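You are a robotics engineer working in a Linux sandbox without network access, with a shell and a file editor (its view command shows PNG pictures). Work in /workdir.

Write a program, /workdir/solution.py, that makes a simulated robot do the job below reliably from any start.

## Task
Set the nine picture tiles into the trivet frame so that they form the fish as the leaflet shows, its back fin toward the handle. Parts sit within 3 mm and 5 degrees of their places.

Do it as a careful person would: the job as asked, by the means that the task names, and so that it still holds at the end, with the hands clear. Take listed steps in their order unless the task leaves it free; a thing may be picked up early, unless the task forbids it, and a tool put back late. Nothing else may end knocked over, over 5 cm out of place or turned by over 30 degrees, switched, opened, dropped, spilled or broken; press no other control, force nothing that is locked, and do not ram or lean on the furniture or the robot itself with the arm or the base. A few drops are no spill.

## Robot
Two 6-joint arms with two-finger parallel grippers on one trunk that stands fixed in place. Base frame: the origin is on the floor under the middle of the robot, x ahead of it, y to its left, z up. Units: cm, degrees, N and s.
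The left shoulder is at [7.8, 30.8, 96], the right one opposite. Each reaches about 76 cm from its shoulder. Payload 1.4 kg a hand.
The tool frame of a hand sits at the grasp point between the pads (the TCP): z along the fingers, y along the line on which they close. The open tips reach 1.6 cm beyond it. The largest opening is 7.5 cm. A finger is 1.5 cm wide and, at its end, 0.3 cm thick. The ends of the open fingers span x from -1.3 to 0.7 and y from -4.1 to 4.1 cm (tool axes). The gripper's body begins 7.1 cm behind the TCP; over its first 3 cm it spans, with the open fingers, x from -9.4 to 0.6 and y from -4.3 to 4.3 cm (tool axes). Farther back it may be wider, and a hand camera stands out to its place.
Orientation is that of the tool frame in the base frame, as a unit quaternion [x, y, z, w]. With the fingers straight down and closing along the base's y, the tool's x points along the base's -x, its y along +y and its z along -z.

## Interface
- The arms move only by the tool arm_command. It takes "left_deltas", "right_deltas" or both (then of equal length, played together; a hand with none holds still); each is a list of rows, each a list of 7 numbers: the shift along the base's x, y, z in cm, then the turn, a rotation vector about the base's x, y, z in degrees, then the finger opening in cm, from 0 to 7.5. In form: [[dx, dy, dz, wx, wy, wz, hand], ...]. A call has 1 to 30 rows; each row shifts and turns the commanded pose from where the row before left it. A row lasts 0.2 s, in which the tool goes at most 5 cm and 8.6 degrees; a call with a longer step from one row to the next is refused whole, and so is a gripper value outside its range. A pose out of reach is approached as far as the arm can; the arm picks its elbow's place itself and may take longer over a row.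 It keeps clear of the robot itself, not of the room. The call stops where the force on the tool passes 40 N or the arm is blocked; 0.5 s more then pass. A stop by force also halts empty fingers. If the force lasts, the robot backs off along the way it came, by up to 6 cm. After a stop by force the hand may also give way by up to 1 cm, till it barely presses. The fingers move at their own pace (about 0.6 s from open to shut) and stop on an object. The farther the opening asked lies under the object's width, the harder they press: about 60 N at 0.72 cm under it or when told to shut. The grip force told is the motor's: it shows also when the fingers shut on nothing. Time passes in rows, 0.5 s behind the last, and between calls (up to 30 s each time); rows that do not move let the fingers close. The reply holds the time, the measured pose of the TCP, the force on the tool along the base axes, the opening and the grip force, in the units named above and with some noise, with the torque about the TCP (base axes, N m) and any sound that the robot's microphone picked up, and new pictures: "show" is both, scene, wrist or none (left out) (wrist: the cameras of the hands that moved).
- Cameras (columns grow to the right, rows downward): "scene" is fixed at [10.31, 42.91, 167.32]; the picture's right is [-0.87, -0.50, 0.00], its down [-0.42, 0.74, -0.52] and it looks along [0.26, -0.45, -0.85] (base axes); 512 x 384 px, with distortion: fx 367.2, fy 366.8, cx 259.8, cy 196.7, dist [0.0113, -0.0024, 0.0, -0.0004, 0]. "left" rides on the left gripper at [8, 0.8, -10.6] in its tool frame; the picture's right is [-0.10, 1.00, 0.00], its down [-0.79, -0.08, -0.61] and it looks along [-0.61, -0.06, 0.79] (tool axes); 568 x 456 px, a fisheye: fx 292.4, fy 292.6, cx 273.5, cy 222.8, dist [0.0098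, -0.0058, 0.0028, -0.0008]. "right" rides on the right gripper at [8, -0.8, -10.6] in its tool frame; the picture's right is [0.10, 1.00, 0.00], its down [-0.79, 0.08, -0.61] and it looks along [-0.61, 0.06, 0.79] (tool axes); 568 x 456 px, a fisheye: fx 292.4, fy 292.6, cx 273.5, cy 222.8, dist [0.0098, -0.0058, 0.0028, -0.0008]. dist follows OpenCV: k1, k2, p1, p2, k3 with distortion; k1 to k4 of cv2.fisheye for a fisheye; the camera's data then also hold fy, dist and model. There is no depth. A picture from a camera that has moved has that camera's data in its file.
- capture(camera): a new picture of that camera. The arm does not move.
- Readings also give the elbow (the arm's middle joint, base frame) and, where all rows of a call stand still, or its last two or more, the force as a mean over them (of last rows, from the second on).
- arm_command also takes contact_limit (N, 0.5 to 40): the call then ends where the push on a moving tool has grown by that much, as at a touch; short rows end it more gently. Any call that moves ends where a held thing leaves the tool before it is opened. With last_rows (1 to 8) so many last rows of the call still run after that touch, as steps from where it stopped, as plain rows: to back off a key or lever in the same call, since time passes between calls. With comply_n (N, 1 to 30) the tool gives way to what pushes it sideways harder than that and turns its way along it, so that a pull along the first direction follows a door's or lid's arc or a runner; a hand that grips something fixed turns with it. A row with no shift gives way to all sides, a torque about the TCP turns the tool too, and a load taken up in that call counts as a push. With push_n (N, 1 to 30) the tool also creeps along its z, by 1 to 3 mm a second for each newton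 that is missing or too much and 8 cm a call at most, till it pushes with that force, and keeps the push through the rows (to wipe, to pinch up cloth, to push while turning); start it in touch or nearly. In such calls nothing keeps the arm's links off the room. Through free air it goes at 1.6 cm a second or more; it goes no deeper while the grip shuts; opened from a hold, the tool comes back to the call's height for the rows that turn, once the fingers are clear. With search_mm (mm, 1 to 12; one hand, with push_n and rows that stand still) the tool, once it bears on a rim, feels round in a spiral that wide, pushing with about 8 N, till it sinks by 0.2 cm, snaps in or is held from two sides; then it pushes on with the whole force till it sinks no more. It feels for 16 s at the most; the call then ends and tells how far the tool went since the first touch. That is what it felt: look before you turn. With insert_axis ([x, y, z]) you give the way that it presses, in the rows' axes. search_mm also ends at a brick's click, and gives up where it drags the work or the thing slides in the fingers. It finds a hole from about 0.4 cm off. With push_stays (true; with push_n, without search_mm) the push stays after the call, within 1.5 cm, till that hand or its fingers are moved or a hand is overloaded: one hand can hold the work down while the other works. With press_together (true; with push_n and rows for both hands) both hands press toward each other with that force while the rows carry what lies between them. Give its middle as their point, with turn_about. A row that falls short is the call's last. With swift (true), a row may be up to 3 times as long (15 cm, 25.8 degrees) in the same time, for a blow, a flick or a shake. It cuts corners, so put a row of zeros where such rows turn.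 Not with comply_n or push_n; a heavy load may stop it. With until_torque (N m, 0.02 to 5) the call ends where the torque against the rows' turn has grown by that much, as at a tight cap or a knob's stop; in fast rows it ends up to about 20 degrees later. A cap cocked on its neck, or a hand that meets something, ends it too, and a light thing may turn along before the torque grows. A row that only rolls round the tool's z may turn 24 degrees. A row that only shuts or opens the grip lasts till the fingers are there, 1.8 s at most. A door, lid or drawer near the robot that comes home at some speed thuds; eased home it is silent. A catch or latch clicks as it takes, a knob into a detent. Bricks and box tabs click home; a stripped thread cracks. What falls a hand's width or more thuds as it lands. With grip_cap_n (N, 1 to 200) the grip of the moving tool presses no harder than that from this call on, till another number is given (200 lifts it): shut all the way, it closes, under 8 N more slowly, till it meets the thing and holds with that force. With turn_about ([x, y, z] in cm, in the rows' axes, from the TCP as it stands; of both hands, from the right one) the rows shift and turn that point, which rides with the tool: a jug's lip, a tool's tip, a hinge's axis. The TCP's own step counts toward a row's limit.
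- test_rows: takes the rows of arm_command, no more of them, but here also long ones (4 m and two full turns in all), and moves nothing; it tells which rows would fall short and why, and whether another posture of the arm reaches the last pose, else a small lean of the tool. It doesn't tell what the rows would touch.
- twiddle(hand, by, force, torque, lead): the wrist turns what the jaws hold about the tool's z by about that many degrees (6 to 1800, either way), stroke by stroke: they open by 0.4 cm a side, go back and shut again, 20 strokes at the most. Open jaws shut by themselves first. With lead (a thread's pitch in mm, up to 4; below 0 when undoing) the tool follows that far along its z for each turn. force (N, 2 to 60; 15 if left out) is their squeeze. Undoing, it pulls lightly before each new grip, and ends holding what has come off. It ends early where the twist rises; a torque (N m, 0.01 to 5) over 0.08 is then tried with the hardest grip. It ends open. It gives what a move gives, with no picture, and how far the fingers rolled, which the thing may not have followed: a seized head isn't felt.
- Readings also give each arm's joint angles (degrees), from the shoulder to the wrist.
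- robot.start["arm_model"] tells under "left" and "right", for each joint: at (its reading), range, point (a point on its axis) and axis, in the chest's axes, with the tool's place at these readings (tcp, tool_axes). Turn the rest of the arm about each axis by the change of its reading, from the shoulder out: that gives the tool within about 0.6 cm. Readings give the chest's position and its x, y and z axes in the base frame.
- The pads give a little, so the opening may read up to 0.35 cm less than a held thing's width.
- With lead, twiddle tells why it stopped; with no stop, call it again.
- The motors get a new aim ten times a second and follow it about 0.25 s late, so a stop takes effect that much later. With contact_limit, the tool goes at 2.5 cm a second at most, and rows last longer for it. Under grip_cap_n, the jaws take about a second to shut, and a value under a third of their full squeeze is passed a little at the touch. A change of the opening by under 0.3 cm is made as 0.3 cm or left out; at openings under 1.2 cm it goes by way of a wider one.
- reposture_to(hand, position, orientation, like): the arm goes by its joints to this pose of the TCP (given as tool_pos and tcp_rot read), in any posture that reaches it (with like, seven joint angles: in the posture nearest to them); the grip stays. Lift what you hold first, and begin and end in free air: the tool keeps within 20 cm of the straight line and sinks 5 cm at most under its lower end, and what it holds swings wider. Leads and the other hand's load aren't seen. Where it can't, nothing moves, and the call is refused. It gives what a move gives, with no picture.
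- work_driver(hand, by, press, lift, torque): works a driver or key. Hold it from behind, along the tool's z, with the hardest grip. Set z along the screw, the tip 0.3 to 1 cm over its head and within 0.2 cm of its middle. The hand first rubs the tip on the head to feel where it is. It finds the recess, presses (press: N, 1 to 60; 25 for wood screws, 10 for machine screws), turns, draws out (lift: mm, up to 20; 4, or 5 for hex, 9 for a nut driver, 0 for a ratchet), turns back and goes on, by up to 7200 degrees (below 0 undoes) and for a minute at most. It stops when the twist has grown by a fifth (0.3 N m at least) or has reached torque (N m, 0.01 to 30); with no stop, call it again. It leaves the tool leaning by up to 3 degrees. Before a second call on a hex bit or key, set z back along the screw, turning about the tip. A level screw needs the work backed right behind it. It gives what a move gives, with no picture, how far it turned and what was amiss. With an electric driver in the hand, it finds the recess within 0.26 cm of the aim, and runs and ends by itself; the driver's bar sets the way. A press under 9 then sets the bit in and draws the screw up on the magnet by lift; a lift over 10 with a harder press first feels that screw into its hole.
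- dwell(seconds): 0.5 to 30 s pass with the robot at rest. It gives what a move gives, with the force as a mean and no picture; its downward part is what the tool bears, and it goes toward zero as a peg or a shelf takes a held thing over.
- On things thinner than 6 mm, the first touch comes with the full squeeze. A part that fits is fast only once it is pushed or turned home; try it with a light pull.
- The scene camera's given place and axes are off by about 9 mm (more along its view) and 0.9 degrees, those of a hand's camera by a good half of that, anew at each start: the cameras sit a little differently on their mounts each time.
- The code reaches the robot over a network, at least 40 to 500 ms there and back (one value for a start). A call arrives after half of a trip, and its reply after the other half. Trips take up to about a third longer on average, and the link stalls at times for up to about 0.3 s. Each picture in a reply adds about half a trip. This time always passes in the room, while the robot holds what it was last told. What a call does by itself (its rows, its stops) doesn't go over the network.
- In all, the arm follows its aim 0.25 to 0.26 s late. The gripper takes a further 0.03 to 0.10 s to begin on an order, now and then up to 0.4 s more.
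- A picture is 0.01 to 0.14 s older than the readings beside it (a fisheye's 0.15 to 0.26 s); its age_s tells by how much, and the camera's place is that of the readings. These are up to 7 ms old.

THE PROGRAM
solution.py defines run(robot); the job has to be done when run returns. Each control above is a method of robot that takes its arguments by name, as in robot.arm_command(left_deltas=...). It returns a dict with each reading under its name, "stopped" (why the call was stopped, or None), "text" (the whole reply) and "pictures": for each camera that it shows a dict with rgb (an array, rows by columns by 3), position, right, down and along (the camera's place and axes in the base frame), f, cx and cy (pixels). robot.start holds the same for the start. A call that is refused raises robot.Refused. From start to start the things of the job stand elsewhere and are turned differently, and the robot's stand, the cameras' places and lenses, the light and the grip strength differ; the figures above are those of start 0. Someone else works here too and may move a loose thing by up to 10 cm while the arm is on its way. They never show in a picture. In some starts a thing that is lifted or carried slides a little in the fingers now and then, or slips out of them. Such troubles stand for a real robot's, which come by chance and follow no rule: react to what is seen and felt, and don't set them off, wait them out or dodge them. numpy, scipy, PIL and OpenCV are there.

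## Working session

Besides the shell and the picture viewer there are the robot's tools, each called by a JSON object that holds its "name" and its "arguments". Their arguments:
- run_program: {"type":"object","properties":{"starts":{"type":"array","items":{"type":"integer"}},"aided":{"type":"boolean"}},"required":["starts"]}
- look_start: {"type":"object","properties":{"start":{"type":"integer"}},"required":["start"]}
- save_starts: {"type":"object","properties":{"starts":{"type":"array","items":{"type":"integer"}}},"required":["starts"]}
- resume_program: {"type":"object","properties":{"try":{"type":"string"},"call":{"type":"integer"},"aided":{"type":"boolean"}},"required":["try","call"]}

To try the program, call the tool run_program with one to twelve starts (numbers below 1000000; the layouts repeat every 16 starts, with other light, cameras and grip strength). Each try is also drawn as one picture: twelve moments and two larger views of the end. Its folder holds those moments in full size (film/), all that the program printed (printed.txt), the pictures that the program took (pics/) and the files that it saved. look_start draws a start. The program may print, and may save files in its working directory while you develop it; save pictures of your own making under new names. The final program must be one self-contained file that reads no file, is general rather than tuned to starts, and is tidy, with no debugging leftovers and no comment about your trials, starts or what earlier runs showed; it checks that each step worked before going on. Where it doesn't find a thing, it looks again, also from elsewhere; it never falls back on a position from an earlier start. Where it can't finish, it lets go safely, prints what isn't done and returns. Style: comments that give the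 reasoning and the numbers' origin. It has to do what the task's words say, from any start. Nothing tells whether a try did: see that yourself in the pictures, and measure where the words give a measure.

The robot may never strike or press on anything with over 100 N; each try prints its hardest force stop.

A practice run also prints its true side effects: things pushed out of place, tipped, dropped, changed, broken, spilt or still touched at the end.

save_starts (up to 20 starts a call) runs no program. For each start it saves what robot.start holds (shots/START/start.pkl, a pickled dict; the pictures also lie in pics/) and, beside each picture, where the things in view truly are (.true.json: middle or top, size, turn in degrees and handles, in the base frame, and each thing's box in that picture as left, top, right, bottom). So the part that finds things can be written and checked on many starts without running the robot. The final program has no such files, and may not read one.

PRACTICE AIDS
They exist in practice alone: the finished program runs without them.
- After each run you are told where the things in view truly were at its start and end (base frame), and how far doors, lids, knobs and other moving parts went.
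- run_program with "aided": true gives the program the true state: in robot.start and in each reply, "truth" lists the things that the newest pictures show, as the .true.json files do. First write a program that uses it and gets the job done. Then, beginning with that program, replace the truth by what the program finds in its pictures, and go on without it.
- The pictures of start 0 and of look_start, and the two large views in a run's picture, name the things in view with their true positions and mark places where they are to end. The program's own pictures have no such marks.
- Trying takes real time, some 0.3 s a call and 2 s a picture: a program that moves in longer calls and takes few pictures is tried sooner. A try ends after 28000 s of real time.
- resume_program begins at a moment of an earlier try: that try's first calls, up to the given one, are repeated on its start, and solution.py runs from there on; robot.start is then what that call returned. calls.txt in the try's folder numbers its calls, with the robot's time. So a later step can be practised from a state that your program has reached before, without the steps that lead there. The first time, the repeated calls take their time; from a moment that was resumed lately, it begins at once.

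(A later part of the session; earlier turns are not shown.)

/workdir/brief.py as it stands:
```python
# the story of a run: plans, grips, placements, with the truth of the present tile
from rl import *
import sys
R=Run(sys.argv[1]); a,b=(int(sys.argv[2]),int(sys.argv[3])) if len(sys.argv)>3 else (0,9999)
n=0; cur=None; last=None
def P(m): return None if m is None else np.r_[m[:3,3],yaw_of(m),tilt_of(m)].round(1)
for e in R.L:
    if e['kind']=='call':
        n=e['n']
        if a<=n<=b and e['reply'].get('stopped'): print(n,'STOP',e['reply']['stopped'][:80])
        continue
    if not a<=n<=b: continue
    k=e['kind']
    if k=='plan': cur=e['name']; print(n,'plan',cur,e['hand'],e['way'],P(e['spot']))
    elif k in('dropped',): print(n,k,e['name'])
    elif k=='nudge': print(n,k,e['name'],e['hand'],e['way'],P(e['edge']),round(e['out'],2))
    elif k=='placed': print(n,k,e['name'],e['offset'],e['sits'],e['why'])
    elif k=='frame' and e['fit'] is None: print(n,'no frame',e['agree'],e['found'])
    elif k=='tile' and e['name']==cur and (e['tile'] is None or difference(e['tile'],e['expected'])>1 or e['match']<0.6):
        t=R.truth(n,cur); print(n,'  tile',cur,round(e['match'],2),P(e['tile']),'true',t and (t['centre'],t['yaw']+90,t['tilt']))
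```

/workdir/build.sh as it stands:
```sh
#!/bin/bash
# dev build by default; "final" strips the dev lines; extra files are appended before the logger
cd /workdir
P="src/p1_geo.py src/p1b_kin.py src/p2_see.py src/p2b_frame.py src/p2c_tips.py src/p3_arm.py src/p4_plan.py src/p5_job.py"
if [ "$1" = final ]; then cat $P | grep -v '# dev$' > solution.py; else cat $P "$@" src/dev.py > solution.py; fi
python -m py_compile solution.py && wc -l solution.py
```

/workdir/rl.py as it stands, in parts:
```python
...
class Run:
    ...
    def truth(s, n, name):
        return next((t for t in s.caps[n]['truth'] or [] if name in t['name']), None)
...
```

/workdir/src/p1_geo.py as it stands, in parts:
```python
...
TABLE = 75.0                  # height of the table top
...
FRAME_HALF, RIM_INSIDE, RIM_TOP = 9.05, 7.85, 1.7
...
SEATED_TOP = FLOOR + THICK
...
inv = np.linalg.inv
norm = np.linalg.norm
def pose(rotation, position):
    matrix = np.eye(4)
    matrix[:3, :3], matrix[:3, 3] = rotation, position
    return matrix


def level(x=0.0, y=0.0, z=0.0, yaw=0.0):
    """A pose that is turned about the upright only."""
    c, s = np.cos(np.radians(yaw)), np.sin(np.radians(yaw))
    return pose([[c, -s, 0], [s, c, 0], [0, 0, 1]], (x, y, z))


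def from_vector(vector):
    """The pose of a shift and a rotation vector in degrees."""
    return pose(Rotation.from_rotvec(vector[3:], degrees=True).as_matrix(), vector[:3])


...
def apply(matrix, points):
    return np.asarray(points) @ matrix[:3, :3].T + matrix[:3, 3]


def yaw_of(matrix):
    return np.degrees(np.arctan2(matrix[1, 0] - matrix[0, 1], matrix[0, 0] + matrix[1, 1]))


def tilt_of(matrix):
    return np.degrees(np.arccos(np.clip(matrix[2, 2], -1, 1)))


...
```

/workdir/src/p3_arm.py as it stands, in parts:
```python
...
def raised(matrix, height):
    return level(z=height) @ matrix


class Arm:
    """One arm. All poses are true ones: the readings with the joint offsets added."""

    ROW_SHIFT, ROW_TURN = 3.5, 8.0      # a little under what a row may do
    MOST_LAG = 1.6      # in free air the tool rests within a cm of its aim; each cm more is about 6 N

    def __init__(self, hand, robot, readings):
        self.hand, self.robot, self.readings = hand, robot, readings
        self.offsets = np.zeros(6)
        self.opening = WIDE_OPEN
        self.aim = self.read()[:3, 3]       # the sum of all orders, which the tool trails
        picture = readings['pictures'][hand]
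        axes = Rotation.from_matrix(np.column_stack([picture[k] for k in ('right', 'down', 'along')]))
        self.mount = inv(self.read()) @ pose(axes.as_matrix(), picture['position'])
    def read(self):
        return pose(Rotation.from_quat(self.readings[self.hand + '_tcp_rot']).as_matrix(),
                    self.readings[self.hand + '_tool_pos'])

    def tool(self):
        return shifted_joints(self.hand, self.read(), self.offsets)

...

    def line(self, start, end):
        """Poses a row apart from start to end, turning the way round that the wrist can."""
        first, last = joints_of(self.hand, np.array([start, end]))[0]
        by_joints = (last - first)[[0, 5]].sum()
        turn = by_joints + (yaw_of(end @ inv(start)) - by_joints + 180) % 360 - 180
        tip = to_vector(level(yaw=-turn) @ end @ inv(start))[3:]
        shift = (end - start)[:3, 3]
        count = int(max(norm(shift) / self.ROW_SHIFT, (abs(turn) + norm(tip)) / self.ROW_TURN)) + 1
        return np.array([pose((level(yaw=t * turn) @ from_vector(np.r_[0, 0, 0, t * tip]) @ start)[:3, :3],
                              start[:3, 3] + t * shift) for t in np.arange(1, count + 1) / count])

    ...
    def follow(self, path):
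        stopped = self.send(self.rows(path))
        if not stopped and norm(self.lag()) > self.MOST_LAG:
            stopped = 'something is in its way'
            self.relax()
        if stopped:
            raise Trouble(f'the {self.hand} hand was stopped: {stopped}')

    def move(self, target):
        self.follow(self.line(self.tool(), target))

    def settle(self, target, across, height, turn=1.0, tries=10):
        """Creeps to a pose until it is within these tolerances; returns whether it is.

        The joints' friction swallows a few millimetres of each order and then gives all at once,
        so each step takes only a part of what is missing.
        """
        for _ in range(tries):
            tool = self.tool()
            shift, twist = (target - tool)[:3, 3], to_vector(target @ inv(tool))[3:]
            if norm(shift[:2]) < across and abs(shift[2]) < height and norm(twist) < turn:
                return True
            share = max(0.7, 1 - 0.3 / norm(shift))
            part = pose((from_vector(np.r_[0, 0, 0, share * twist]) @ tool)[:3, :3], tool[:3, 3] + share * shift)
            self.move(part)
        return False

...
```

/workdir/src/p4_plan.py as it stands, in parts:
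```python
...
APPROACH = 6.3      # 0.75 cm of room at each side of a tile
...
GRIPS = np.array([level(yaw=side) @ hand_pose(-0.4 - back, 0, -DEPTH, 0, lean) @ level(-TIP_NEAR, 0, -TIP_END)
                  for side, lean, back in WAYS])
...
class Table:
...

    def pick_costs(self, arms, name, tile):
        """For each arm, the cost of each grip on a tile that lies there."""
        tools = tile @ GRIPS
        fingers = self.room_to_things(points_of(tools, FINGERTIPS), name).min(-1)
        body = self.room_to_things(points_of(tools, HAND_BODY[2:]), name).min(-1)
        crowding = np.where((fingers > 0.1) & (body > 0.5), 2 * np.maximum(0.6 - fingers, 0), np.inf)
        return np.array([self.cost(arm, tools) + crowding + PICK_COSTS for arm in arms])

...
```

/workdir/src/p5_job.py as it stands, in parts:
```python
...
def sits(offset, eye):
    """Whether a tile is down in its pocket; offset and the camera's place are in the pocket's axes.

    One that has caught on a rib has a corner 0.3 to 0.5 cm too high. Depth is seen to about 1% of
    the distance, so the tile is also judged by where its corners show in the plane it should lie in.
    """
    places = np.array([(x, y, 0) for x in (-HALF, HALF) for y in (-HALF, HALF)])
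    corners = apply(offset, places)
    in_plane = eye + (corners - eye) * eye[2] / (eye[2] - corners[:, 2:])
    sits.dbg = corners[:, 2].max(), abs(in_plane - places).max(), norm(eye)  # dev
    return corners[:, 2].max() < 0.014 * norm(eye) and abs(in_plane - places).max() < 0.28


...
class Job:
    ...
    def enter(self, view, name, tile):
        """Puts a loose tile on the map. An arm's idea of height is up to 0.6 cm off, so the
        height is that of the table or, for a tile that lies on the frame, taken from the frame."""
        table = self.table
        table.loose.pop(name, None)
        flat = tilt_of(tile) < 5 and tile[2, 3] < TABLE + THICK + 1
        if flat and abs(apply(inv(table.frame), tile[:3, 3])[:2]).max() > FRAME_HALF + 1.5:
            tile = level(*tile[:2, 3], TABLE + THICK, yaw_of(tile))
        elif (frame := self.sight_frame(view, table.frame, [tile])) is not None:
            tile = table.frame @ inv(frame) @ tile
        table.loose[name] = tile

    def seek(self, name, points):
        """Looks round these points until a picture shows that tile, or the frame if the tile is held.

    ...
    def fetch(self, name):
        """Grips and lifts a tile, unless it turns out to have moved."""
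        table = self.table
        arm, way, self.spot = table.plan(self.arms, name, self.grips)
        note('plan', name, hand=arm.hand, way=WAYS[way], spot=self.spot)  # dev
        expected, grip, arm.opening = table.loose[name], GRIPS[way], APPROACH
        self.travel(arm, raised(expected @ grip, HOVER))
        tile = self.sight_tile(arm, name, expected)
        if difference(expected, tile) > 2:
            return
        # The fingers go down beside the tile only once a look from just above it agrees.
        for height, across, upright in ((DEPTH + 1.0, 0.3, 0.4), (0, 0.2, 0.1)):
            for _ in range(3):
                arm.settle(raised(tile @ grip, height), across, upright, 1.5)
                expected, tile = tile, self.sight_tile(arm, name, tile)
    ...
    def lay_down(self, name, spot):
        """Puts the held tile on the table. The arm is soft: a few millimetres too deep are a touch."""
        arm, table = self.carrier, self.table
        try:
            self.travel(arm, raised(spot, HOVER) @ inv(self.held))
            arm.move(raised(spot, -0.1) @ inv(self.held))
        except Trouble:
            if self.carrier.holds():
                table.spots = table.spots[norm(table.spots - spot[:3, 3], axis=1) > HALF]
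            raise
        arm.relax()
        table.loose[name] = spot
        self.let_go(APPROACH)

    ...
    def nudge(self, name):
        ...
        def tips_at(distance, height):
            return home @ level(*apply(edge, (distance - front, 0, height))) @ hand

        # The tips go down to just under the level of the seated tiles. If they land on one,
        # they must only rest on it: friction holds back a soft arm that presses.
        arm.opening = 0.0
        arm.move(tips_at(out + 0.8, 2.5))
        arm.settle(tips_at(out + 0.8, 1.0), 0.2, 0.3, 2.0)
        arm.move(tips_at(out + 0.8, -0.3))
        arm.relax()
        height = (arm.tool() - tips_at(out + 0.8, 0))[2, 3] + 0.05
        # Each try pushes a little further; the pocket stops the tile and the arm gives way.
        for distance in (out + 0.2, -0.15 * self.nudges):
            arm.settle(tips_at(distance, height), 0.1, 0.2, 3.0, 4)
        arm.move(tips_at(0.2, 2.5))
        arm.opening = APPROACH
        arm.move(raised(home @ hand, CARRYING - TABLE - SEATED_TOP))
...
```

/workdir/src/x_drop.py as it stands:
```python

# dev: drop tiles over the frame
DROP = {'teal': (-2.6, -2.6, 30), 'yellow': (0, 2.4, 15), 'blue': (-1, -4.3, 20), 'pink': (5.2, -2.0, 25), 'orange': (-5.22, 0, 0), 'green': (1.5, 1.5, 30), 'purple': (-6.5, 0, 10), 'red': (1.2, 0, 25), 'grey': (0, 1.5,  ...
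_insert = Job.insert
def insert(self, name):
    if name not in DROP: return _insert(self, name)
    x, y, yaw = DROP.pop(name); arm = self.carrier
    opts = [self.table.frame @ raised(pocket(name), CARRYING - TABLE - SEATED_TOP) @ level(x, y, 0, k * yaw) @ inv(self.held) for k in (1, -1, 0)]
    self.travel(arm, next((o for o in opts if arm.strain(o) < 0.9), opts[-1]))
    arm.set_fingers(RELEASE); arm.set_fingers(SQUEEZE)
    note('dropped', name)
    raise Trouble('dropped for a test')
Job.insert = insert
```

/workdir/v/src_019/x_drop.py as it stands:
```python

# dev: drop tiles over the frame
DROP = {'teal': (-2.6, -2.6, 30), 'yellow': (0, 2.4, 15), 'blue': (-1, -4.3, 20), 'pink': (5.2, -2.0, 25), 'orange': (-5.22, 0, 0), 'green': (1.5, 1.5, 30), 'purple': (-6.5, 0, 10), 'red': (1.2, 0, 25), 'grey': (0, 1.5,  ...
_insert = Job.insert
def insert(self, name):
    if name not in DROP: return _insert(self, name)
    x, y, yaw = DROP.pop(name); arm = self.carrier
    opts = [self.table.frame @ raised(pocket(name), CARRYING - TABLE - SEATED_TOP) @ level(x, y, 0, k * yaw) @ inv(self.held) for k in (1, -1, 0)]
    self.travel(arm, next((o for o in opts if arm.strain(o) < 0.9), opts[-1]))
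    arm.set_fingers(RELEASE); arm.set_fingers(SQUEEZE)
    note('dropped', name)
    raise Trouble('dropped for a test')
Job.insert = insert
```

View /workdir/v/a.png

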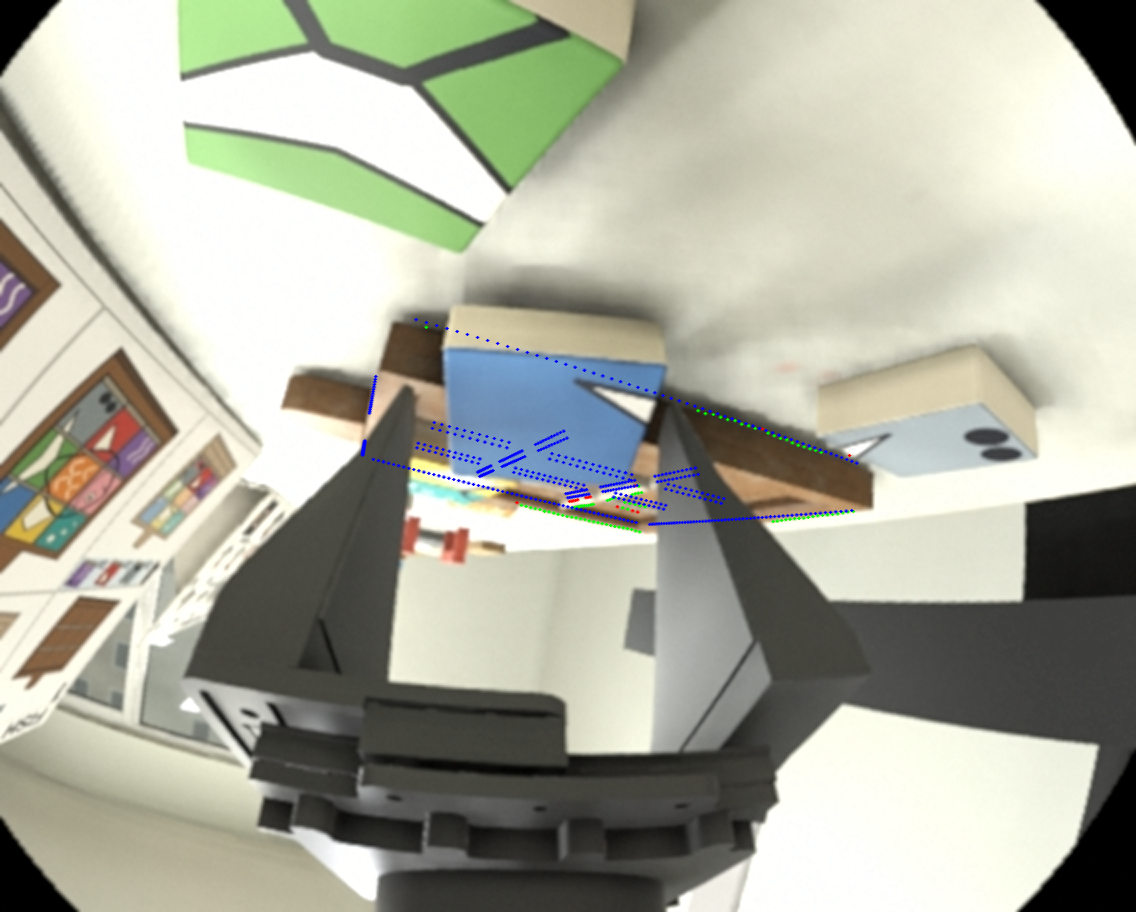

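```bash
cd /workdir && cat > ed.py <<'E'
def sub(f,a,b,c=1):
    f='/workdir/src/'+f if '/' not in f else f
    s=open(f).read(); assert s.count(a)>=1,(f,a)
    if c==1: assert s.count(a)==1,(f,a,s.count(a))
    open(f,'w').write(s.replace(a,b))
E
python - <<'E'
from ed import sub
sub('p4_plan.py','''    def pick_costs(self, arms, name, tile):
        """For each arm, the cost of each grip on a tile that lies there."""
        tools = tile @ GRIPS
''','''    def off_centre(self, tile):
        """How far a tile's middle is from the frame's, along the frame's sides."""
        return abs(apply(inv(self.frame), tile[:3, 3])[:2]).max()

    def grips_on(self, tile):
        """One that has fallen into a wrong pocket is taken higher up, with the fingertips above the rim."""
        sunk = self.off_centre(tile) < RIM_INSIDE and tile[2, 3] < TABLE + SEATED_TOP + 0.3
        return raised(GRIPS, 0.25 * sunk)

    def pick_costs(self, arms, name, tile):
        """For each arm, the cost of each grip on a tile that lies there."""
        tools = tile @ self.grips_on(tile)
''')
sub('p5_job.py','''        expected, grip, arm.opening = table.loose[name], GRIPS[way], APPROACH
''','''        expected, arm.opening = table.loose[name], APPROACH
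        grip = table.grips_on(expected)[way]
''')
sub('p5_job.py','''        if flat and abs(apply(inv(table.frame), tile[:3, 3])[:2]).max() > FRAME_HALF + 1.5:
''','''        if flat and table.off_centre(tile) > FRAME_HALF + 1.5:
''')
sub('p5_job.py','''            tile = table.frame @ inv(frame) @ tile
        table.loose[name] = tile
''','''            tile = table.frame @ inv(frame) @ tile
            if tilt_of(tile) < 4:
                tile = level(*tile[:2, 3], max(tile[2, 3], TABLE + SEATED_TOP), yaw_of(tile))
        table.loose[name] = tile
''')
sub('p5_job.py','''    One that has caught on a rib has a corner 0.3 to 0.5 cm too high. Depth is seen to about 1% of
    the distance, so the tile is also judged by where its corners show in the plane it should lie in.
''','''    One that has caught on a rib tilts by 6 degrees, or lies 0.5 cm too high and as far to the side.
    Depth is seen only to 1 or 2% of the distance, so the tile's place is judged by where its corners
    show in the plane that it should lie in. The pocket leaves it 0.15 cm of play.
''')
sub('p5_job.py','''    return corners[:, 2].max() < 0.014 * norm(eye) and abs(in_plane - places).max() < 0.28
''','''    return tilt_of(offset) < 3.5 and offset[2, 3] < 0.024 * norm(eye) and abs(in_plane - places).max() < 0.33
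''')
E
cat > t32.py <<'E'
from rl import *
import sys
for d in sys.argv[1:]:
    R=Run(d)
    for n,c in R.caps.items():
        for x in c['notes']:
            if x['kind']=='placed' and 'why' in x:
                t=R.truth(n,x['name']); o=from_vector(x['offset']); w=x['why']
                new=tilt_of(o)<3.5 and o[2,3]<0.024*w[2] and w[1]<0.33
                true=t and t['centre'][2]<76.8 and t['tilt']<1
                if new!=true or (new and (tilt_of(o)>2 or o[2,3]>0.014*w[2] or w[1]>0.23)): print(d,n,x['name'],x['offset'],w,new,true)
E
python t32.py runs/01[5-9]*
```

```text
runs/015_start2 125 blue [ 0.05 -0.04 -0.13  1.04  0.89  1.75] [-0.05  0.32 14.97] True True
runs/017_start3 233 blue [ 0.04 -0.25  0.04  0.44  1.03  0.58] [ 0.1   0.25 15.66] True True
runs/019_start4 98 teal [-0.09  0.14  0.26  2.31  0.    0.04] [ 0.35  0.17 16.33] True True
runs/019_start4 101 teal [-0.18 -0.04  0.28 -0.24  2.21 -0.23] [ 0.38  0.1  17.22] True True
```

```bash
cd /workdir && sed -i "s/^DROP = .*/DROP = {'orange': (-5.22, 0, 0), 'green': (1.5, 1.5, 30), 'purple': (-6.5, 0, 10), 'red': (1.2, 0, 25), 'grey': (0, 1.5, 0)}/" src/x_drop.py && ./build.sh src/x_drop.py
```

```text
1526 solution.py
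```

{"name": "run_program", "arguments": {"starts": [6], "aided": true}}

```text
start 6: the program ran to its end; ended at 757 s after 499 calls; force stops 1, the hardest at 40 N; side effects: none; picture: runs/020_start6/film.png
truly, at the start (base frame, cm): teal picture tile middle [39.9, -24.2, 75.7], turned -74.0 degrees; yellow picture tile middle [59.4, 24.7, 75.7], turned 61.0 degrees; blue picture tile middle [50.3, 25.7, 75.7], turned -171.0 degrees; pink picture tile middle [40.0, -14.6, 75.7], turned 58.0 degrees; orange picture tile middle [44.0, 17.9, 75.7], turned 29.0 degrees; green picture tile middle [61.1, -21.7, 75.7], turned 33.0 degrees; purple picture tile middle [32.2, -14.1, 75.7], turned -13.0 degrees; red picture tile middle [43.2, 32.3, 75.7], turned 81.0 degrees; grey picture tile middle [38.3, -33.6, 75.7], turned -101.0 degrees; trivet frame middle [47.8, 2.0, 75.8], turned -90.0 degrees
truly, at the end (base frame, cm): teal picture tile middle [51.2, 7.4, 76.7], turned -90.0 degrees; yellow picture tile middle [51.2, 2.3, 76.7], turned -90.0 degrees; blue picture tile middle [51.2, -2.9, 76.7], turned -91.0 degrees; pink picture tile middle [46.0, 7.5, 76.7], turned -90.0 degrees; orange picture tile middle [45.9, 2.3, 76.7], turned -90.0 degrees; green picture tile middle [46.0, -2.9, 76.7], turned -90.0 degrees; purple picture tile middle [40.8, 7.5, 76.7], turned -90.0 degrees; red picture tile middle [40.7, 2.2, 76.7], turned -90.0 degrees; grey picture tile middle [40.8, -3.0, 76.7], turned -90.0 degrees; plaster mould half middle [57.1, 57.0, 80.2], turned 90.0 degrees
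truly, parts that move: spares box back clip turns from 0 (shut) to 120 (open) degrees: 0 at the start, 0 to 0 on the way, 0 at the end
Setting the pink tile: the right hand was stopped: stopped in row 2 (right hand): the force on the tool passed its limit at 40 N (the readings are from after the stop); the commanded pose is now the measured one.
Setting the orange tile: dropped for a test.
Setting the green tile: dropped for a test.
Setting the purple tile: dropped for a test.
Setting the red tile: dropped for a test.
Setting the grey tile: dropped for a test.
All nine tiles are seated.
```

```bash
cd /workdir && export OMP_NUM_THREADS=1 OPENBLAS_NUM_THREADS=1; python brief.py runs/020_start6; cat show.py
```

```text
22 plan teal right (0, 25, 0.0) [33.7 17.9 76.5 60.   0. ]
40 plan teal left (0, 15, 0.0) None
71 placed teal [-0.18 -0.07  0.17 -0.48  0.88 -0.25] True [ 0.22  0.12 16.07]
71 plan yellow left (270, 25, 0.0) None
103 placed yellow [-0.03  0.13  0.06 -0.13  0.02 -0.39] True [ 0.07  0.09 15.8 ]
103 plan blue left (0, 25, 0.0) None
142 placed blue [-0.15  0.06  0.08 -0.6   0.54 -1.14] True [ 0.13  0.13 15.89]
142 plan pink right (270, 25, 0.0) [ 33.7  17.9  76.5 150.    0. ]
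159 STOP stopped in row 2 (right hand): the force on the tool passed its limit at 40 N (t
170 plan pink right (180, 0, 0.0) [ 39.7 -12.1  76.5 -45.    0. ]
188 plan pink left (0, 20, 0.0) None
221 placed pink [ 0.13 -0.01 -0.1   0.34 -0.53 -0.06] True [-0.06  0.06 16.21]
221 plan orange left (270, 10, 0.0) None
238 dropped orange
243   tile orange 0.89 [41.2  2.7 78.5  1.5  8.2] true ([41.0, 2.4, 77.2], 1.0, 9)
243 plan orange left (0, 10, 0.0) None
278 placed orange [-0.06  0.02  0.06 -0.04  0.26 -0.3 ] True [ 0.08  0.05 16.23]
278 plan green right (270, 25, 0.0) [ 53.7 -22.1  76.5  15.    0. ]
298 plan green right (90, 10, 0.0) None
316 dropped green
320   tile green 0.73 [47.3 -0.5 79.7 30.2  1.1] true ([47.0, -0.7, 78.2], 31.0, 0)
320 plan green right (0, 15, 0.0) None
354 placed green [-0.06  0.09  0.01  0.18  0.2  -0.19] True [ 0.03  0.11 15.07]
354 plan purple left (270, 15, 0.0) None
375 dropped purple
379   tile purple 0.94 [ 32.8   7.1  76.6 -11.3   0.7] true ([32.8, 7.1, 75.7], -11.0, 0)
379 plan purple left (0, 0, 0.0) None
409 placed purple [-0.03  0.02  0.01 -0.01 -0.02 -0.28] True [ 0.01  0.04 16.37]
409 plan red left (270, 0, 0.0) None
427 dropped red
431   tile red 0.79 [41.6  2.2 78.5 25.2 17.1] true ([41.4, 1.8, 77.6], 24.0, 17)
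434   tile red 0.9 [41.4  2.1 78.7 25.2 15.3] true ([41.4, 1.8, 77.6], 24.0, 17)
434 placed red [  0.32  -0.41   0.82  -5.54 -14.72  24.47] False [ 1.7   2.97 17.09]
434 nudge red left (0, 15, 0.0) [ 2.4 -1.7  0.   0.   0. ] 1.37
451 placed red [-0.13  0.08 -0.03 -0.92 -0.81 -0.42] True [ 0.04  0.17 17.31]
451 plan grey right (0, 0, 0.0) None
470 dropped grey
474   tile grey 0.91 [41.3 -2.  78.8 -4.8 19.8] true ([41.0, -2.1, 77.6], -6.0, 20)
477   tile grey 0.84 [41.2 -2.  78.8 -5.  17.5] true ([41.0, -2.1, 77.6], -6.0, 20)
477 placed grey [ 0.26  0.5   0.92 16.56  0.2  -5.16] False [ 1.64  1.99 16.44]
477 nudge grey right (90, 5, 0.0) [-0.4  2.4  0.  90.   0. ] 1.02
494 placed grey [ 0.08 -0.11  0.09 -1.43 -0.2   0.06] True [ 0.16  0.11 16.62]
498 placed teal [-0.11 -0.01  0.08  0.04 -0.2   0.22] True [ 0.09  0.06 28.68]
498 placed yellow [-0.66  0.45  0.65  0.81  0.55  0.35] True [ 0.71  0.14 30.41]
498 placed blue [ 0.03  0.01 -0.07 -1.08 -0.18 -0.92] True [-0.01  0.14 32.88]
498 placed pink [ 0.03  0.05 -0.02  0.84 -1.13  0.5 ] True [ 0.06  0.07 25.5 ]
498 placed orange [-0.27  0.23  0.28  0.15  0.36  0.31] True [ 0.3   0.11 27.43]
498 placed green [-0.1   0.23  0.13  1.16  0.55  1.  ] True [ 0.2   0.21 30.15]
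498 placed purple [-0.02  0.09  0.03  0.64 -0.36  0.49] True [ 0.07  0.1  23.08]
498 placed red [-0.1   0.01  0.05 -0.01  0.44 -0.17] True [ 0.07  0.09 25.19]
498 placed grey [-0.01  0.02  0.03  0.42 -0.2   0.4 ] True [ 0.05  0.02 28.13]
import pickle, sys, numpy as np
np.set_printoptions(precision=2, suppress=True, linewidth=250)
L = pickle.load(open(sys.argv[1] + '/log.pkl', 'rb'))
a, b = (int(sys.argv[2]), int(sys.argv[3])) if len(sys.argv) > 3 else (0, 9999)
n = 0
for e in L:
    if e['kind'] == 'call':
        n = e['n']
        if not a <= n <= b: continue
        r = e['reply']; ar = e['args']
        if e['call'] == 'capture': print(n, 'capture', ar['camera'], 'cpu%.1f' % e['cpu']); continue
        if e['call'] == 'dwell':
            if 'D' in sys.argv: print(n, 'dwell', r['left_tool_pos'], r['right_tool_pos'])
            continue
        if 't' not in r: print(n, e['call'], r['text'][:200]); continue
        hand = 'left' if 'left_deltas' in ar or ar.get('camera') == 'left' else 'right'
        rows = np.array(ar.get(hand + '_deltas', [[0]*7]))
        print(n, hand[0], 't%.1f' % r.get('t', -1), len(rows), rows[:, :6].sum(0), rows[-1, 6], '->', np.array(r[hand + '_tool_pos']), 'op', r[hand + '_opening'], r[hand + '_grip_force'], 'F', np.array(r[hand + '_ft_force']), r['stopped'] or '' if 'stopped' in r else '')
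    elif a <= n <= b:
        d = {k: (v if not (isinstance(v, np.ndarray) and v.shape == (4, 4)) else np.r_[v[:3, 3], np.degrees(np.arctan2(v[1, 0], v[0, 0]))]) for k, v in e.items() if k not in ('kind', 'name', 'spots', 'fit', 'others', 'mounts', 'seated')}
        print('   ', e['kind'], e['name'], ' '.join(f'{k}={np.round(v,2) if isinstance(v,(float,np.floating)) else v}' for k, v in d.items()))
```

View /workdir/runs/020_start6/film.png

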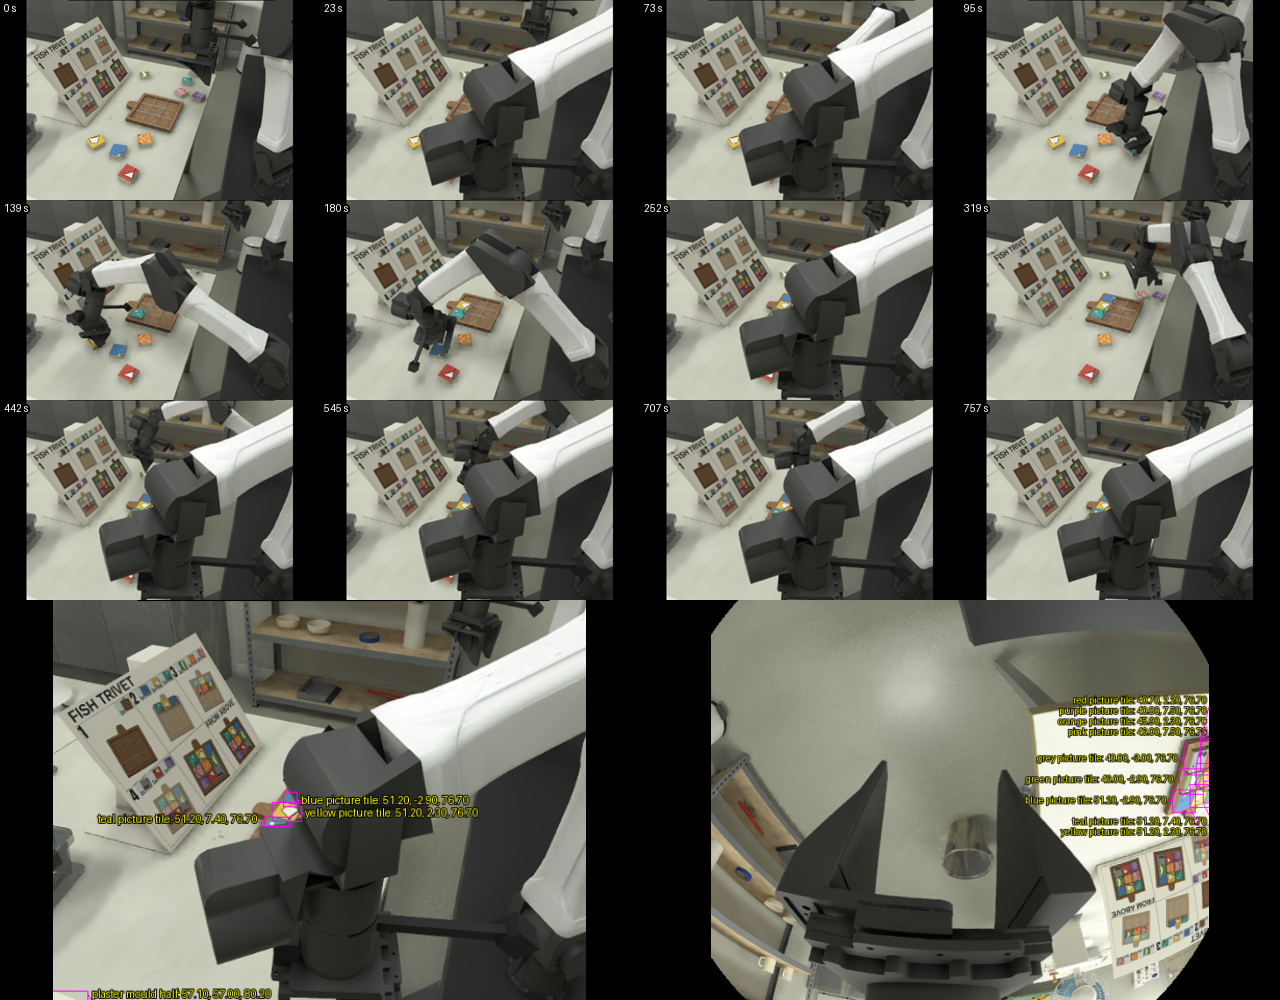

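```bash
cd /workdir && python show.py runs/020_start6 142 175 | cut -c1-260; python show.py runs/020_start6 22 40 | cut -c1-200
```

```text
142 capture left cpu26.8
    tile blue match=0.9 tile=[51.57 -2.38 78.17 -0.37] expected=[51.66 -2.72 77.5   0.45]
    frame  expected=[46.4   2.46 75.    0.45] agree=230 found=230
    placed blue offset=[-0.15  0.06  0.08 -0.6   0.54 -1.14] sits=True why=[ 0.13  0.13 15.89]
    plan pink hand=right way=(270, 25, 0.0) spot=[ 33.72  17.91  76.5  150.  ]
143 l t222.8 18 [-29.    50.93  15.22  -0.96  25.52  18.77] 5.6 -> [21.76 46.82 97.15] op 5.6 0.0 F [-1.  -2.  -0.8] 
144 r t226.4 13 [ 18.66  32.14 -15.99   7.19 -20.9   78.02] 6.3 -> [ 39.4  -14.88  81.66] op 6.31 0.1 F [-0.5 -0.6  1.5] 
146 capture right cpu28.9
    tile pink match=0.93 tile=[ 40.48 -14.07  76.62 148.31] expected=[ 40.25 -14.48  76.5  148.21]
147 r t229.6 1 [ 0.56  0.36 -2.48  0.51 -0.21  0.55] 6.3 -> [ 40.16 -14.42  79.25] op 6.31 0.1 F [-0.8  0.3  2.8] 
149 capture right cpu29.1
    tile pink match=0.94 tile=[ 40.45 -14.19  76.71 148.86] expected=[ 40.48 -14.07  76.62 148.31]
150 r t232.8 1 [-0.1  -0.18 -1.65 -0.05  0.14  0.44] 6.3 -> [ 39.93 -14.55  77.55] op 6.31 0.1 F [-0.5  0.4  0.3] 
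151 r t233.9 1 [ 0.06 -0.03 -0.16  0.24 -0.04 -0.07] 6.3 -> [ 40.04 -14.61  77.43] op 6.31 0.0 F [-2.5 -1.1  1.1] 
152 r t235.0 1 [-0.02  0.01 -0.08  0.05 -0.06 -0.02] 6.3 -> [ 40.02 -14.58  77.3 ] op 6.31 0.0 F [0.1 0.  0.6] 
154 capture right cpu29.2
    tile pink match=0.86 tile=[ 40.48 -14.33  76.71 148.32] expected=[ 40.45 -14.19  76.71 148.86]
155 r t238.7 2 [0. 0. 0. 0. 0. 0.] 4.1 -> [ 40.08 -14.51  77.28] op 4.69 42.4 F [0.8 1.  1.2] 
    gripped pink miss=[-0.17  0.08  0.12 -0.23 -0.26 -0.57] opening=4.69
156 r t240.0 2 [ 0.05  0.02  4.32 -0.    0.   -0.  ] 4.1 -> [ 39.82 -14.7   80.96] op 4.69 43.0 F [-1.4  0.2 -1. ] 
157 r t241.1 1 [ 0.01  0.    0.65 -0.   -0.    0.  ] 4.1 -> [ 39.81 -14.73  81.46] op 4.69 42.5 F [-1.6 -0.6 -1.4] 
158 r t244.1 10 [-6.55 32.33 -0.03  0.02 -1.05  1.52] 4.1 -> [33.23 17.52 81.89] op 4.69 42.4 F [-4.1 -6.6 -0.5] 
159 r t245.7 2 [ 0.    0.03 -5.05 -0.42  0.41 -0.43] 4.1 -> [33.39 17.53 77.97] op 4.69 43.2 F [1.3 2.4 0.4] stopped in row 2 (right hand): the force on the tool passed its limit at 40 N (the readings are from after the stop); the commanded pose is now the mea
160 r t246.8 1 [ 0.02  0.04  3.48 -0.    0.   -0.  ] 4.1 -> [33.28 17.36 80.32] op 4.69 42.6 F [ 1.3  3.6 -2.1] 
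161 r t251.7 20 [-12.27 -64.49  16.39  -7.19  20.46 -80.78] 4.1 -> [ 21.25 -46.97  97.47] op 4.69 43.0 F [-0.1  1.1 -2.8] 
162 l t256.9 21 [   9.93  -31.74   -3.92    1.44    0.35 -159.78] 5.6 -> [31.61 15.35 93.25] op 5.6 0.0 F [-2.7  1.9 -1.9] 
164 capture left cpu29.4
    tile orange match=0.0 tile=None expected=[33.68 17.55 76.5   0.  ]
    tile green match=0.02 tile=None expected=[33.68 17.55 76.5   0.  ]
    tile purple match=0.0 tile=None expected=[33.68 17.55 76.5   0.  ]
    tile red match=0.0 tile=None expected=[33.68 17.55 76.5   0.  ]
    tile grey match=0.0 tile=None expected=[33.68 17.55 76.5   0.  ]
165 l t267.0 20 [ -9.86  31.69   3.41  -0.91   0.15 159.57] 5.6 -> [21.9  46.86 96.57] op 5.6 0.3 F [1.1 0.  1. ] 
166 r t270.3 12 [ 12.04  22.62 -15.81   5.33 -21.39  65.57] 4.1 -> [ 33.24 -24.42  81.89] op 4.69 43.2 F [-2.6 -0.2 -0.7] 
167 r t271.6 2 [ 0.05  0.02 -4.79  0.23 -0.47  0.48] 4.1 -> [ 33.28 -24.39  77.2 ] op 4.69 42.4 F [-0.6 -0.3  0.6] 
168 r t272.8 1 [ 0.05 -0.12 -0.03  0.    0.    0.  ] 4.1 -> [ 33.28 -24.47  77.17] op 4.69 42.7 F [ 0.1 -0.6  1.4] 
169 r t274.4 2 [0. 0. 0. 0. 0. 0.] 6.3 -> [ 33.47 -24.48  77.16] op 6.29 0.0 F [-0.2  0.8  1.2] 
170 r t275.6 2 [ 0.06  0.01  4.56 -0.    0.   -0.  ] 6.3 -> [ 33.42 -24.49  81.53] op 6.29 0.0 F [-3.   1.2 -1.4] 
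    plan pink hand=right way=(180, 0, 0.0) spot=[ 39.72 -12.09  76.5  -45.  ]
171 r t282.4 15 [  0.17   0.2   -0.    -0.91  21.1  -90.76] 6.3 -> [ 33.69 -24.29  81.74] op 6.29 0.0 F [1.9 0.7 0.8] 
173 capture right cpu35.5
    tile pink match=0.91 tile=[ 33.43 -24.37  76.3  135.3 ] expected=[ 33.72 -24.09  76.5  135.  ]
174 r t285.9 1 [-0.35 -0.28 -2.9   0.37  0.5  -0.23] 6.3 -> [ 33.26 -24.59  78.93] op 6.29 0.0 F [-3.2  0.9  0.9] 
22 r t36.1 11 [-17.21 -32.92  -0.39  -0.69  32.09 -41.37] 7.5 -> [ 21.15 -46.79  96.59] op 7.5 0.2 F [-3.1  1.8 -2.5] 
    calibrated  offsets={'left': array([ 1.31, -0.36, -0.21,  1.35,  0.05, -0.3 ]), 'right': array([-0.6 , -0.51, -0.28,  0.34,  0.72, -1.64])} frame=[46.22  2.41 75.    0.29]
    search teal match=0.69 tile=[ 40.2  -24.18  76.47  16.81]
    search yellow match=0.58 tile=[ 59.56  25.22  76.6  151.5 ]
    search blue match=0.77 tile=[ 50.16  26.47  76.71 -81.07]
    search pink match=0.87 tile=[ 40.25 -14.48  76.37 148.21]
    search orange match=0.69 tile=[ 44.08  18.63  76.48 119.36]
    search green match=0.66 tile=[ 61.23 -21.53  76.51 123.82]
    search purple match=0.94 tile=[ 32.15 -13.68  76.27  77.01]
    search red match=0.72 tile=[ 43.04  33.08  76.62 171.23]
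    search grey match=0.84 tile=[ 38.34 -33.34  76.08 -10.85]
    table  leaflet=[68.57 -0.08 75.   -0.2 ]
    plan teal hand=right way=(0, 25, 0.0) spot=[33.72 17.91 76.5  60.  ]
23 r t55.3 10 [ 18.42  22.47 -14.94  -1.42 -23.96  38.34] 6.3 -> [ 39.25 -24.66  81.79] op 6.31 0.0 F [-0.8 -0.3  1.7] 
25 capture right cpu17.9
    tile teal match=0.84 tile=[ 40.3  -24.01  76.6   16.59] expected=[ 40.2  -24.18  76.5   16.8 ]
26 r t58.6 1 [ 0.36  0.46 -2.51  0.14 -0.49  0.29] 6.3 -> [ 39.76 -24.17  79.35] op 6.31 0.1 F [-0.1 -0.2  0.5] 
28 capture right cpu17.9
    tile teal match=0.88 tile=[ 40.34 -24.02  76.58  16.73] expected=[ 40.3  -24.01  76.6   16.59]
29 r t61.9 1 [-0.09 -0.01 -1.83  0.06  0.05 -0.12] 6.3 -> [ 39.68 -24.13  77.53] op 6.31 0.0 F [0.6 0.1 0.7] 
30 r t62.9 1 [-0.02 -0.02 -0.2   0.05  0.04 -0.1 ] 6.3 -> [ 39.73 -24.11  77.33] op 6.31 0.2 F [-1.3 -0.6  1.1] 
32 capture right cpu18.1
    tile teal match=0.84 tile=[ 40.38 -24.01  76.56  16.78] expected=[ 40.34 -24.02  76.58  16.73]
33 r t66.6 2 [0. 0. 0. 0. 0. 0.] 4.1 -> [ 39.72 -24.13  77.34] op 4.69 42.5 F [-0.6 -1.8  2.2] 
    gripped teal miss=[-0.08  0.02 -0.1   0.04 -0.03 -0.11] opening=4.69
34 r t68.0 2 [ 0.05  0.01  4.31  0.   -0.    0.  ] 4.1 -> [ 39.42 -24.13  80.97] op 4.69 43.0 F [-0.3 -0.2 -2. ] 
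35 r t69.1 1 [ 0.01  0.    0.68 -0.    0.    0.  ] 4.1 -> [ 39.48 -24.14  81.55] op 4.69 42.7 F [-0.4 -0.1 -1.6] 
36 r t72.6 13 [-6.27 41.66  0.01  0.29 -0.83 43.08] 4.1 -> [33.62 17.49 82.05] op 4.69 42.1 F [-3.4 -6.5 -0.2] 
37 r t73.9 2 [-0.43 -0.02 -5.08 -0.41  0.44  0.58] 4.1 -> [33.41 18.04 78.05] op 4.69 42.3 F [2.1 1.1 3.3] 
38 r t75.1 1 [0.31 0.39 0.89 0.   0.   0.  ] 4.1 -> [33.5  18.01 78.06] op 4.69 42.9 F [-1.7 -4.1 -0.2] 
39 r t76.6 2 [0. 0. 0. 0. 0. 0.] 6.3 -> [33.5  18.09 78.08] op 6.31 0.0 F [-0.4 -1.1  0.2] 
40 r t77.7 1 [ 0.02  0.04  3.36  0.   -0.    0.  ] 6.3 -> [33.45 17.85 80.59] op 6.31 0.0 F [ 0.8  2.  -1.2] 
    plan teal hand=left way=(0, 15, 0.0) spot=None
```

```bash
cd /workdir && python - <<'E'
from ed import sub
sub('p3_arm.py','''    ROW_SHIFT, ROW_TURN = 3.5, 8.0      # a little under what a row may do
''','''    ROW_SHIFT, ROW_TURN = 3.5, 8.0      # a little under what a row may do
    SLOW_SHIFT = 0.6    # 3 cm a second, wherever something may be touched
''')
sub('p3_arm.py','''    def line(self, start, end):''','''    def line(self, start, end, row_shift=ROW_SHIFT):''')
sub('p3_arm.py','''max(norm(shift) / self.ROW_SHIFT, (abs(turn)''','''max(norm(shift) / row_shift, (abs(turn)''')
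sub('p3_arm.py','''        self.follow(self.line(self.tool(), target))
''','''        self.follow(self.line(self.tool(), target))

    def ease(self, target):
        self.follow(self.line(self.tool(), target, self.SLOW_SHIFT))
''')
sub('p3_arm.py','''            part = pose((from_vector(np.r_[0, 0, 0, share * twist]) @ tool)[:3, :3], tool[:3, 3] + share * shift)
            self.move(part)
''','''            turned = from_vector(np.r_[0, 0, 0, share * twist]) @ tool
            self.ease(pose(turned[:3, :3], tool[:3, 3] + share * shift))
''')
sub('p5_job.py','''            arm.move(raised(spot, -0.1) @ inv(self.held))''','''            arm.ease(spot @ inv(self.held))''')
sub('p5_job.py','''"""Puts the held tile on the table. The arm is soft: a few millimetres too deep are a touch."""''','''"""Puts the held tile on the table. The arm is soft: some millimetres too deep are a touch."""''')
sub('p5_job.py','''        arm.move(tips_at(out + 0.8, -0.3))''','''        arm.ease(tips_at(out + 0.8, -0.3))''')
E
./build.sh
```

```text
1517 solution.py
```

{"name": "run_program", "arguments": {"starts": [8,13,0], "aided": true}}

```text
start 8: the program ran to its end; ended at 584 s after 498 calls; force stops 0; side effects: none; picture: runs/021_start8/film.png
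truly, at the start (base frame, cm): teal picture tile middle [46.8, -35.6, 75.7], turned 63.0 degrees; yellow picture tile middle [60.5, 22.0, 75.7], turned -161.0 degrees; blue picture tile middle [42.7, 11.3, 75.7], turned -107.0 degrees; pink picture tile middle [50.6, -20.5, 75.7], turned 159.0 degrees; orange picture tile middle [41.5, -24.0, 75.7], turned -179.0 degrees; green picture tile middle [63.6, -30.2, 75.7], turned 66.0 degrees; purple picture tile middle [36.7, -11.2, 75.7], turned 112.0 degrees; red picture tile middle [48.2, 22.4, 75.7], turned -61.0 degrees; grey picture tile middle [55.5, -30.1, 75.7], turned -101.0 degrees; trivet frame middle [52.8, -3.0, 75.8], turned -90.0 degrees
truly, at the end (base frame, cm): teal picture tile middle [56.3, 2.3, 76.7], turned -91.0 degrees; yellow picture tile middle [56.3, -2.9, 76.7], turned -91.0 degrees; blue picture tile middle [56.2, -8.1, 76.7], turned -90.0 degrees; pink picture tile middle [51.2, 2.3, 76.7], turned -91.0 degrees; orange picture tile middle [51.1, -2.9, 76.7], turned -91.0 degrees; green picture tile middle [51.0, -8.0, 76.7], turned -90.0 degrees; purple picture tile middle [46.0, 2.5, 76.7], turned -91.0 degrees; red picture tile middle [45.9, -2.7, 76.7], turned -91.0 degrees; grey picture tile middle [45.8, -7.9, 76.7], turned -91.0 degrees; mould yoke middle [46.5, 52.0, 77.3], turned 0.0 degrees; plaster mould half middle [62.1, 52.0, 80.2], turned 90.0 degrees
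truly, parts that move: spares box back clip turns from 0 (shut) to 120 (open) degrees: 0 at the start, 0 to 0 on the way, 0 at the end
Setting the yellow tile: the left hand was stopped: stopped in row 10 (left hand): the held thing left the tool; the commanded pose is now the measured one.
Setting the purple tile: the left hand was stopped: stopped in row 20 (left hand): the held thing left the tool; the commanded pose is now the measured one.
All nine tiles are seated.

start 13: the program ran to its end; ended at 617 s after 526 calls; force stops 0; side effects: none; picture: runs/021_start13/film.png
truly, at the start (base frame, cm): teal picture tile middle [49.3, -17.0, 75.7], turned 103.0 degrees; yellow picture tile middle [65.1, 16.2, 75.7], turned 98.0 degrees; blue picture tile middle [49.1, 12.6, 75.7], turned -131.0 degrees; pink picture tile middle [36.7, -14.8, 75.7], turned -80.0 degrees; orange picture tile middle [40.2, 14.2, 75.7], turned -109.0 degrees; green picture tile middle [59.4, -17.3, 75.7], turned -63.0 degrees; purple picture tile middle [55.2, -26.6, 75.7], turned 48.0 degrees; red picture tile middle [40.1, 26.2, 75.7], turned -127.0 degrees; grey picture tile middle [47.4, -36.2, 75.7], turned -81.0 degrees; mould yoke middle [46.5, 52.0, 77.3], turned 0.0 degrees; mould yoke middle [53.0, 52.0, 77.3], turned 0.0 degrees; clamp bar middle [39.0, 70.0, 75.8], turned -90.0 degrees; trivet frame middle [52.8, -3.0, 75.8], turned -90.0 degrees; plaster mould half middle [62.1, 52.0, 80.2], turned 90.0 degrees
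truly, at the end (base frame, cm): teal picture tile middle [56.2, 2.3, 76.7], turned -90.0 degrees; yellow picture tile middle [56.3, -2.8, 76.7], turned -90.0 degrees; blue picture tile middle [56.2, -8.1, 76.7], turned -90.0 degrees; pink picture tile middle [51.1, 2.3, 76.7], turned -90.0 degrees; orange picture tile middle [51.1, -2.8, 76.7], turned -90.0 degrees; green picture tile middle [51.1, -8.1, 76.7], turned -90.0 degrees; purple picture tile middle [45.9, 2.4, 76.7], turned -90.0 degrees; red picture tile middle [45.8, -2.8, 76.7], turned -90.0 degrees; grey picture tile middle [45.8, -8.0, 76.7], turned -90.0 degrees; plaster mould half middle [62.1, 52.0, 80.2], turned 90.0 degrees
truly, parts that move: spares box back clip turns from 0 (shut) to 120 (open) degrees: 0 at the start, 0 to 0 on the way, 0 at the end
Setting the blue tile: the blue tile is not where it was.
All nine tiles are seated.

start 0: the program ran to its end; ended at 588 s after 488 calls; force stops 0; side effects: none; picture: runs/021_start0/film.png
truly, at the start (base frame, cm): teal picture tile middle [56.1, -22.5, 75.7], turned -172.0 degrees; yellow picture tile middle [54.9, 6.4, 75.7], turned -72.0 degrees; blue picture tile middle [68.8, 10.1, 75.7], turned -88.0 degrees; pink picture tile middle [41.9, -28.4, 75.7], turned 59.0 degrees; orange picture tile middle [53.8, 17.8, 75.7], turned 157.0 degrees; green picture tile middle [54.8, -41.8, 75.7], turned -77.0 degrees; purple picture tile middle [32.4, -20.7, 75.7], turned 77.0 degrees; red picture tile middle [51.0, 30.2, 75.7], turned -61.0 degrees; grey picture tile middle [45.3, -37.8, 75.7], turned 55.0 degrees; mould yoke middle [41.5, 47.0, 77.3], turned 0.0 degrees; mould yoke middle [48.0, 47.0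, 77.3], turned 0.0 degrees; clamp bar middle [34.0, 65.0, 75.8], turned -90.0 degrees; plaster mould half middle [57.1, 47.0, 80.2], turned 90.0 degrees
truly, at the end (base frame, cm): teal picture tile middle [51.4, -2.8, 76.7], turned -90.0 degrees; yellow picture tile middle [51.3, -8.0, 76.7], turned -90.0 degrees; blue picture tile middle [51.3, -13.2, 76.7], turned -90.0 degrees; pink picture tile middle [46.2, -2.8, 76.7], turned -90.0 degrees; orange picture tile middle [46.1, -8.0, 76.7], turned -91.0 degrees; green picture tile middle [46.1, -13.1, 76.7], turned -90.0 degrees; purple picture tile middle [40.9, -2.7, 76.7], turned -91.0 degrees; red picture tile middle [40.9, -8.0, 76.7], turned -90.0 degrees; grey picture tile middle [40.9, -13.2, 76.7], turned -90.0 degrees; mould yoke middle [41.5, 47.0, 77.3], turned 0.0 degrees; mould yoke middle [48.0, 47.0, 77.3], turned 0.0 degrees; plaster mould half middle [57.1, 47.0, 80.2], turned 90.0 degrees
truly, parts that move: spares box back clip turns from 0 (shut) to 120 (open) degrees: 0 at the start, 0 to 0 on the way, 0 at the end
All nine tiles are seated.
```

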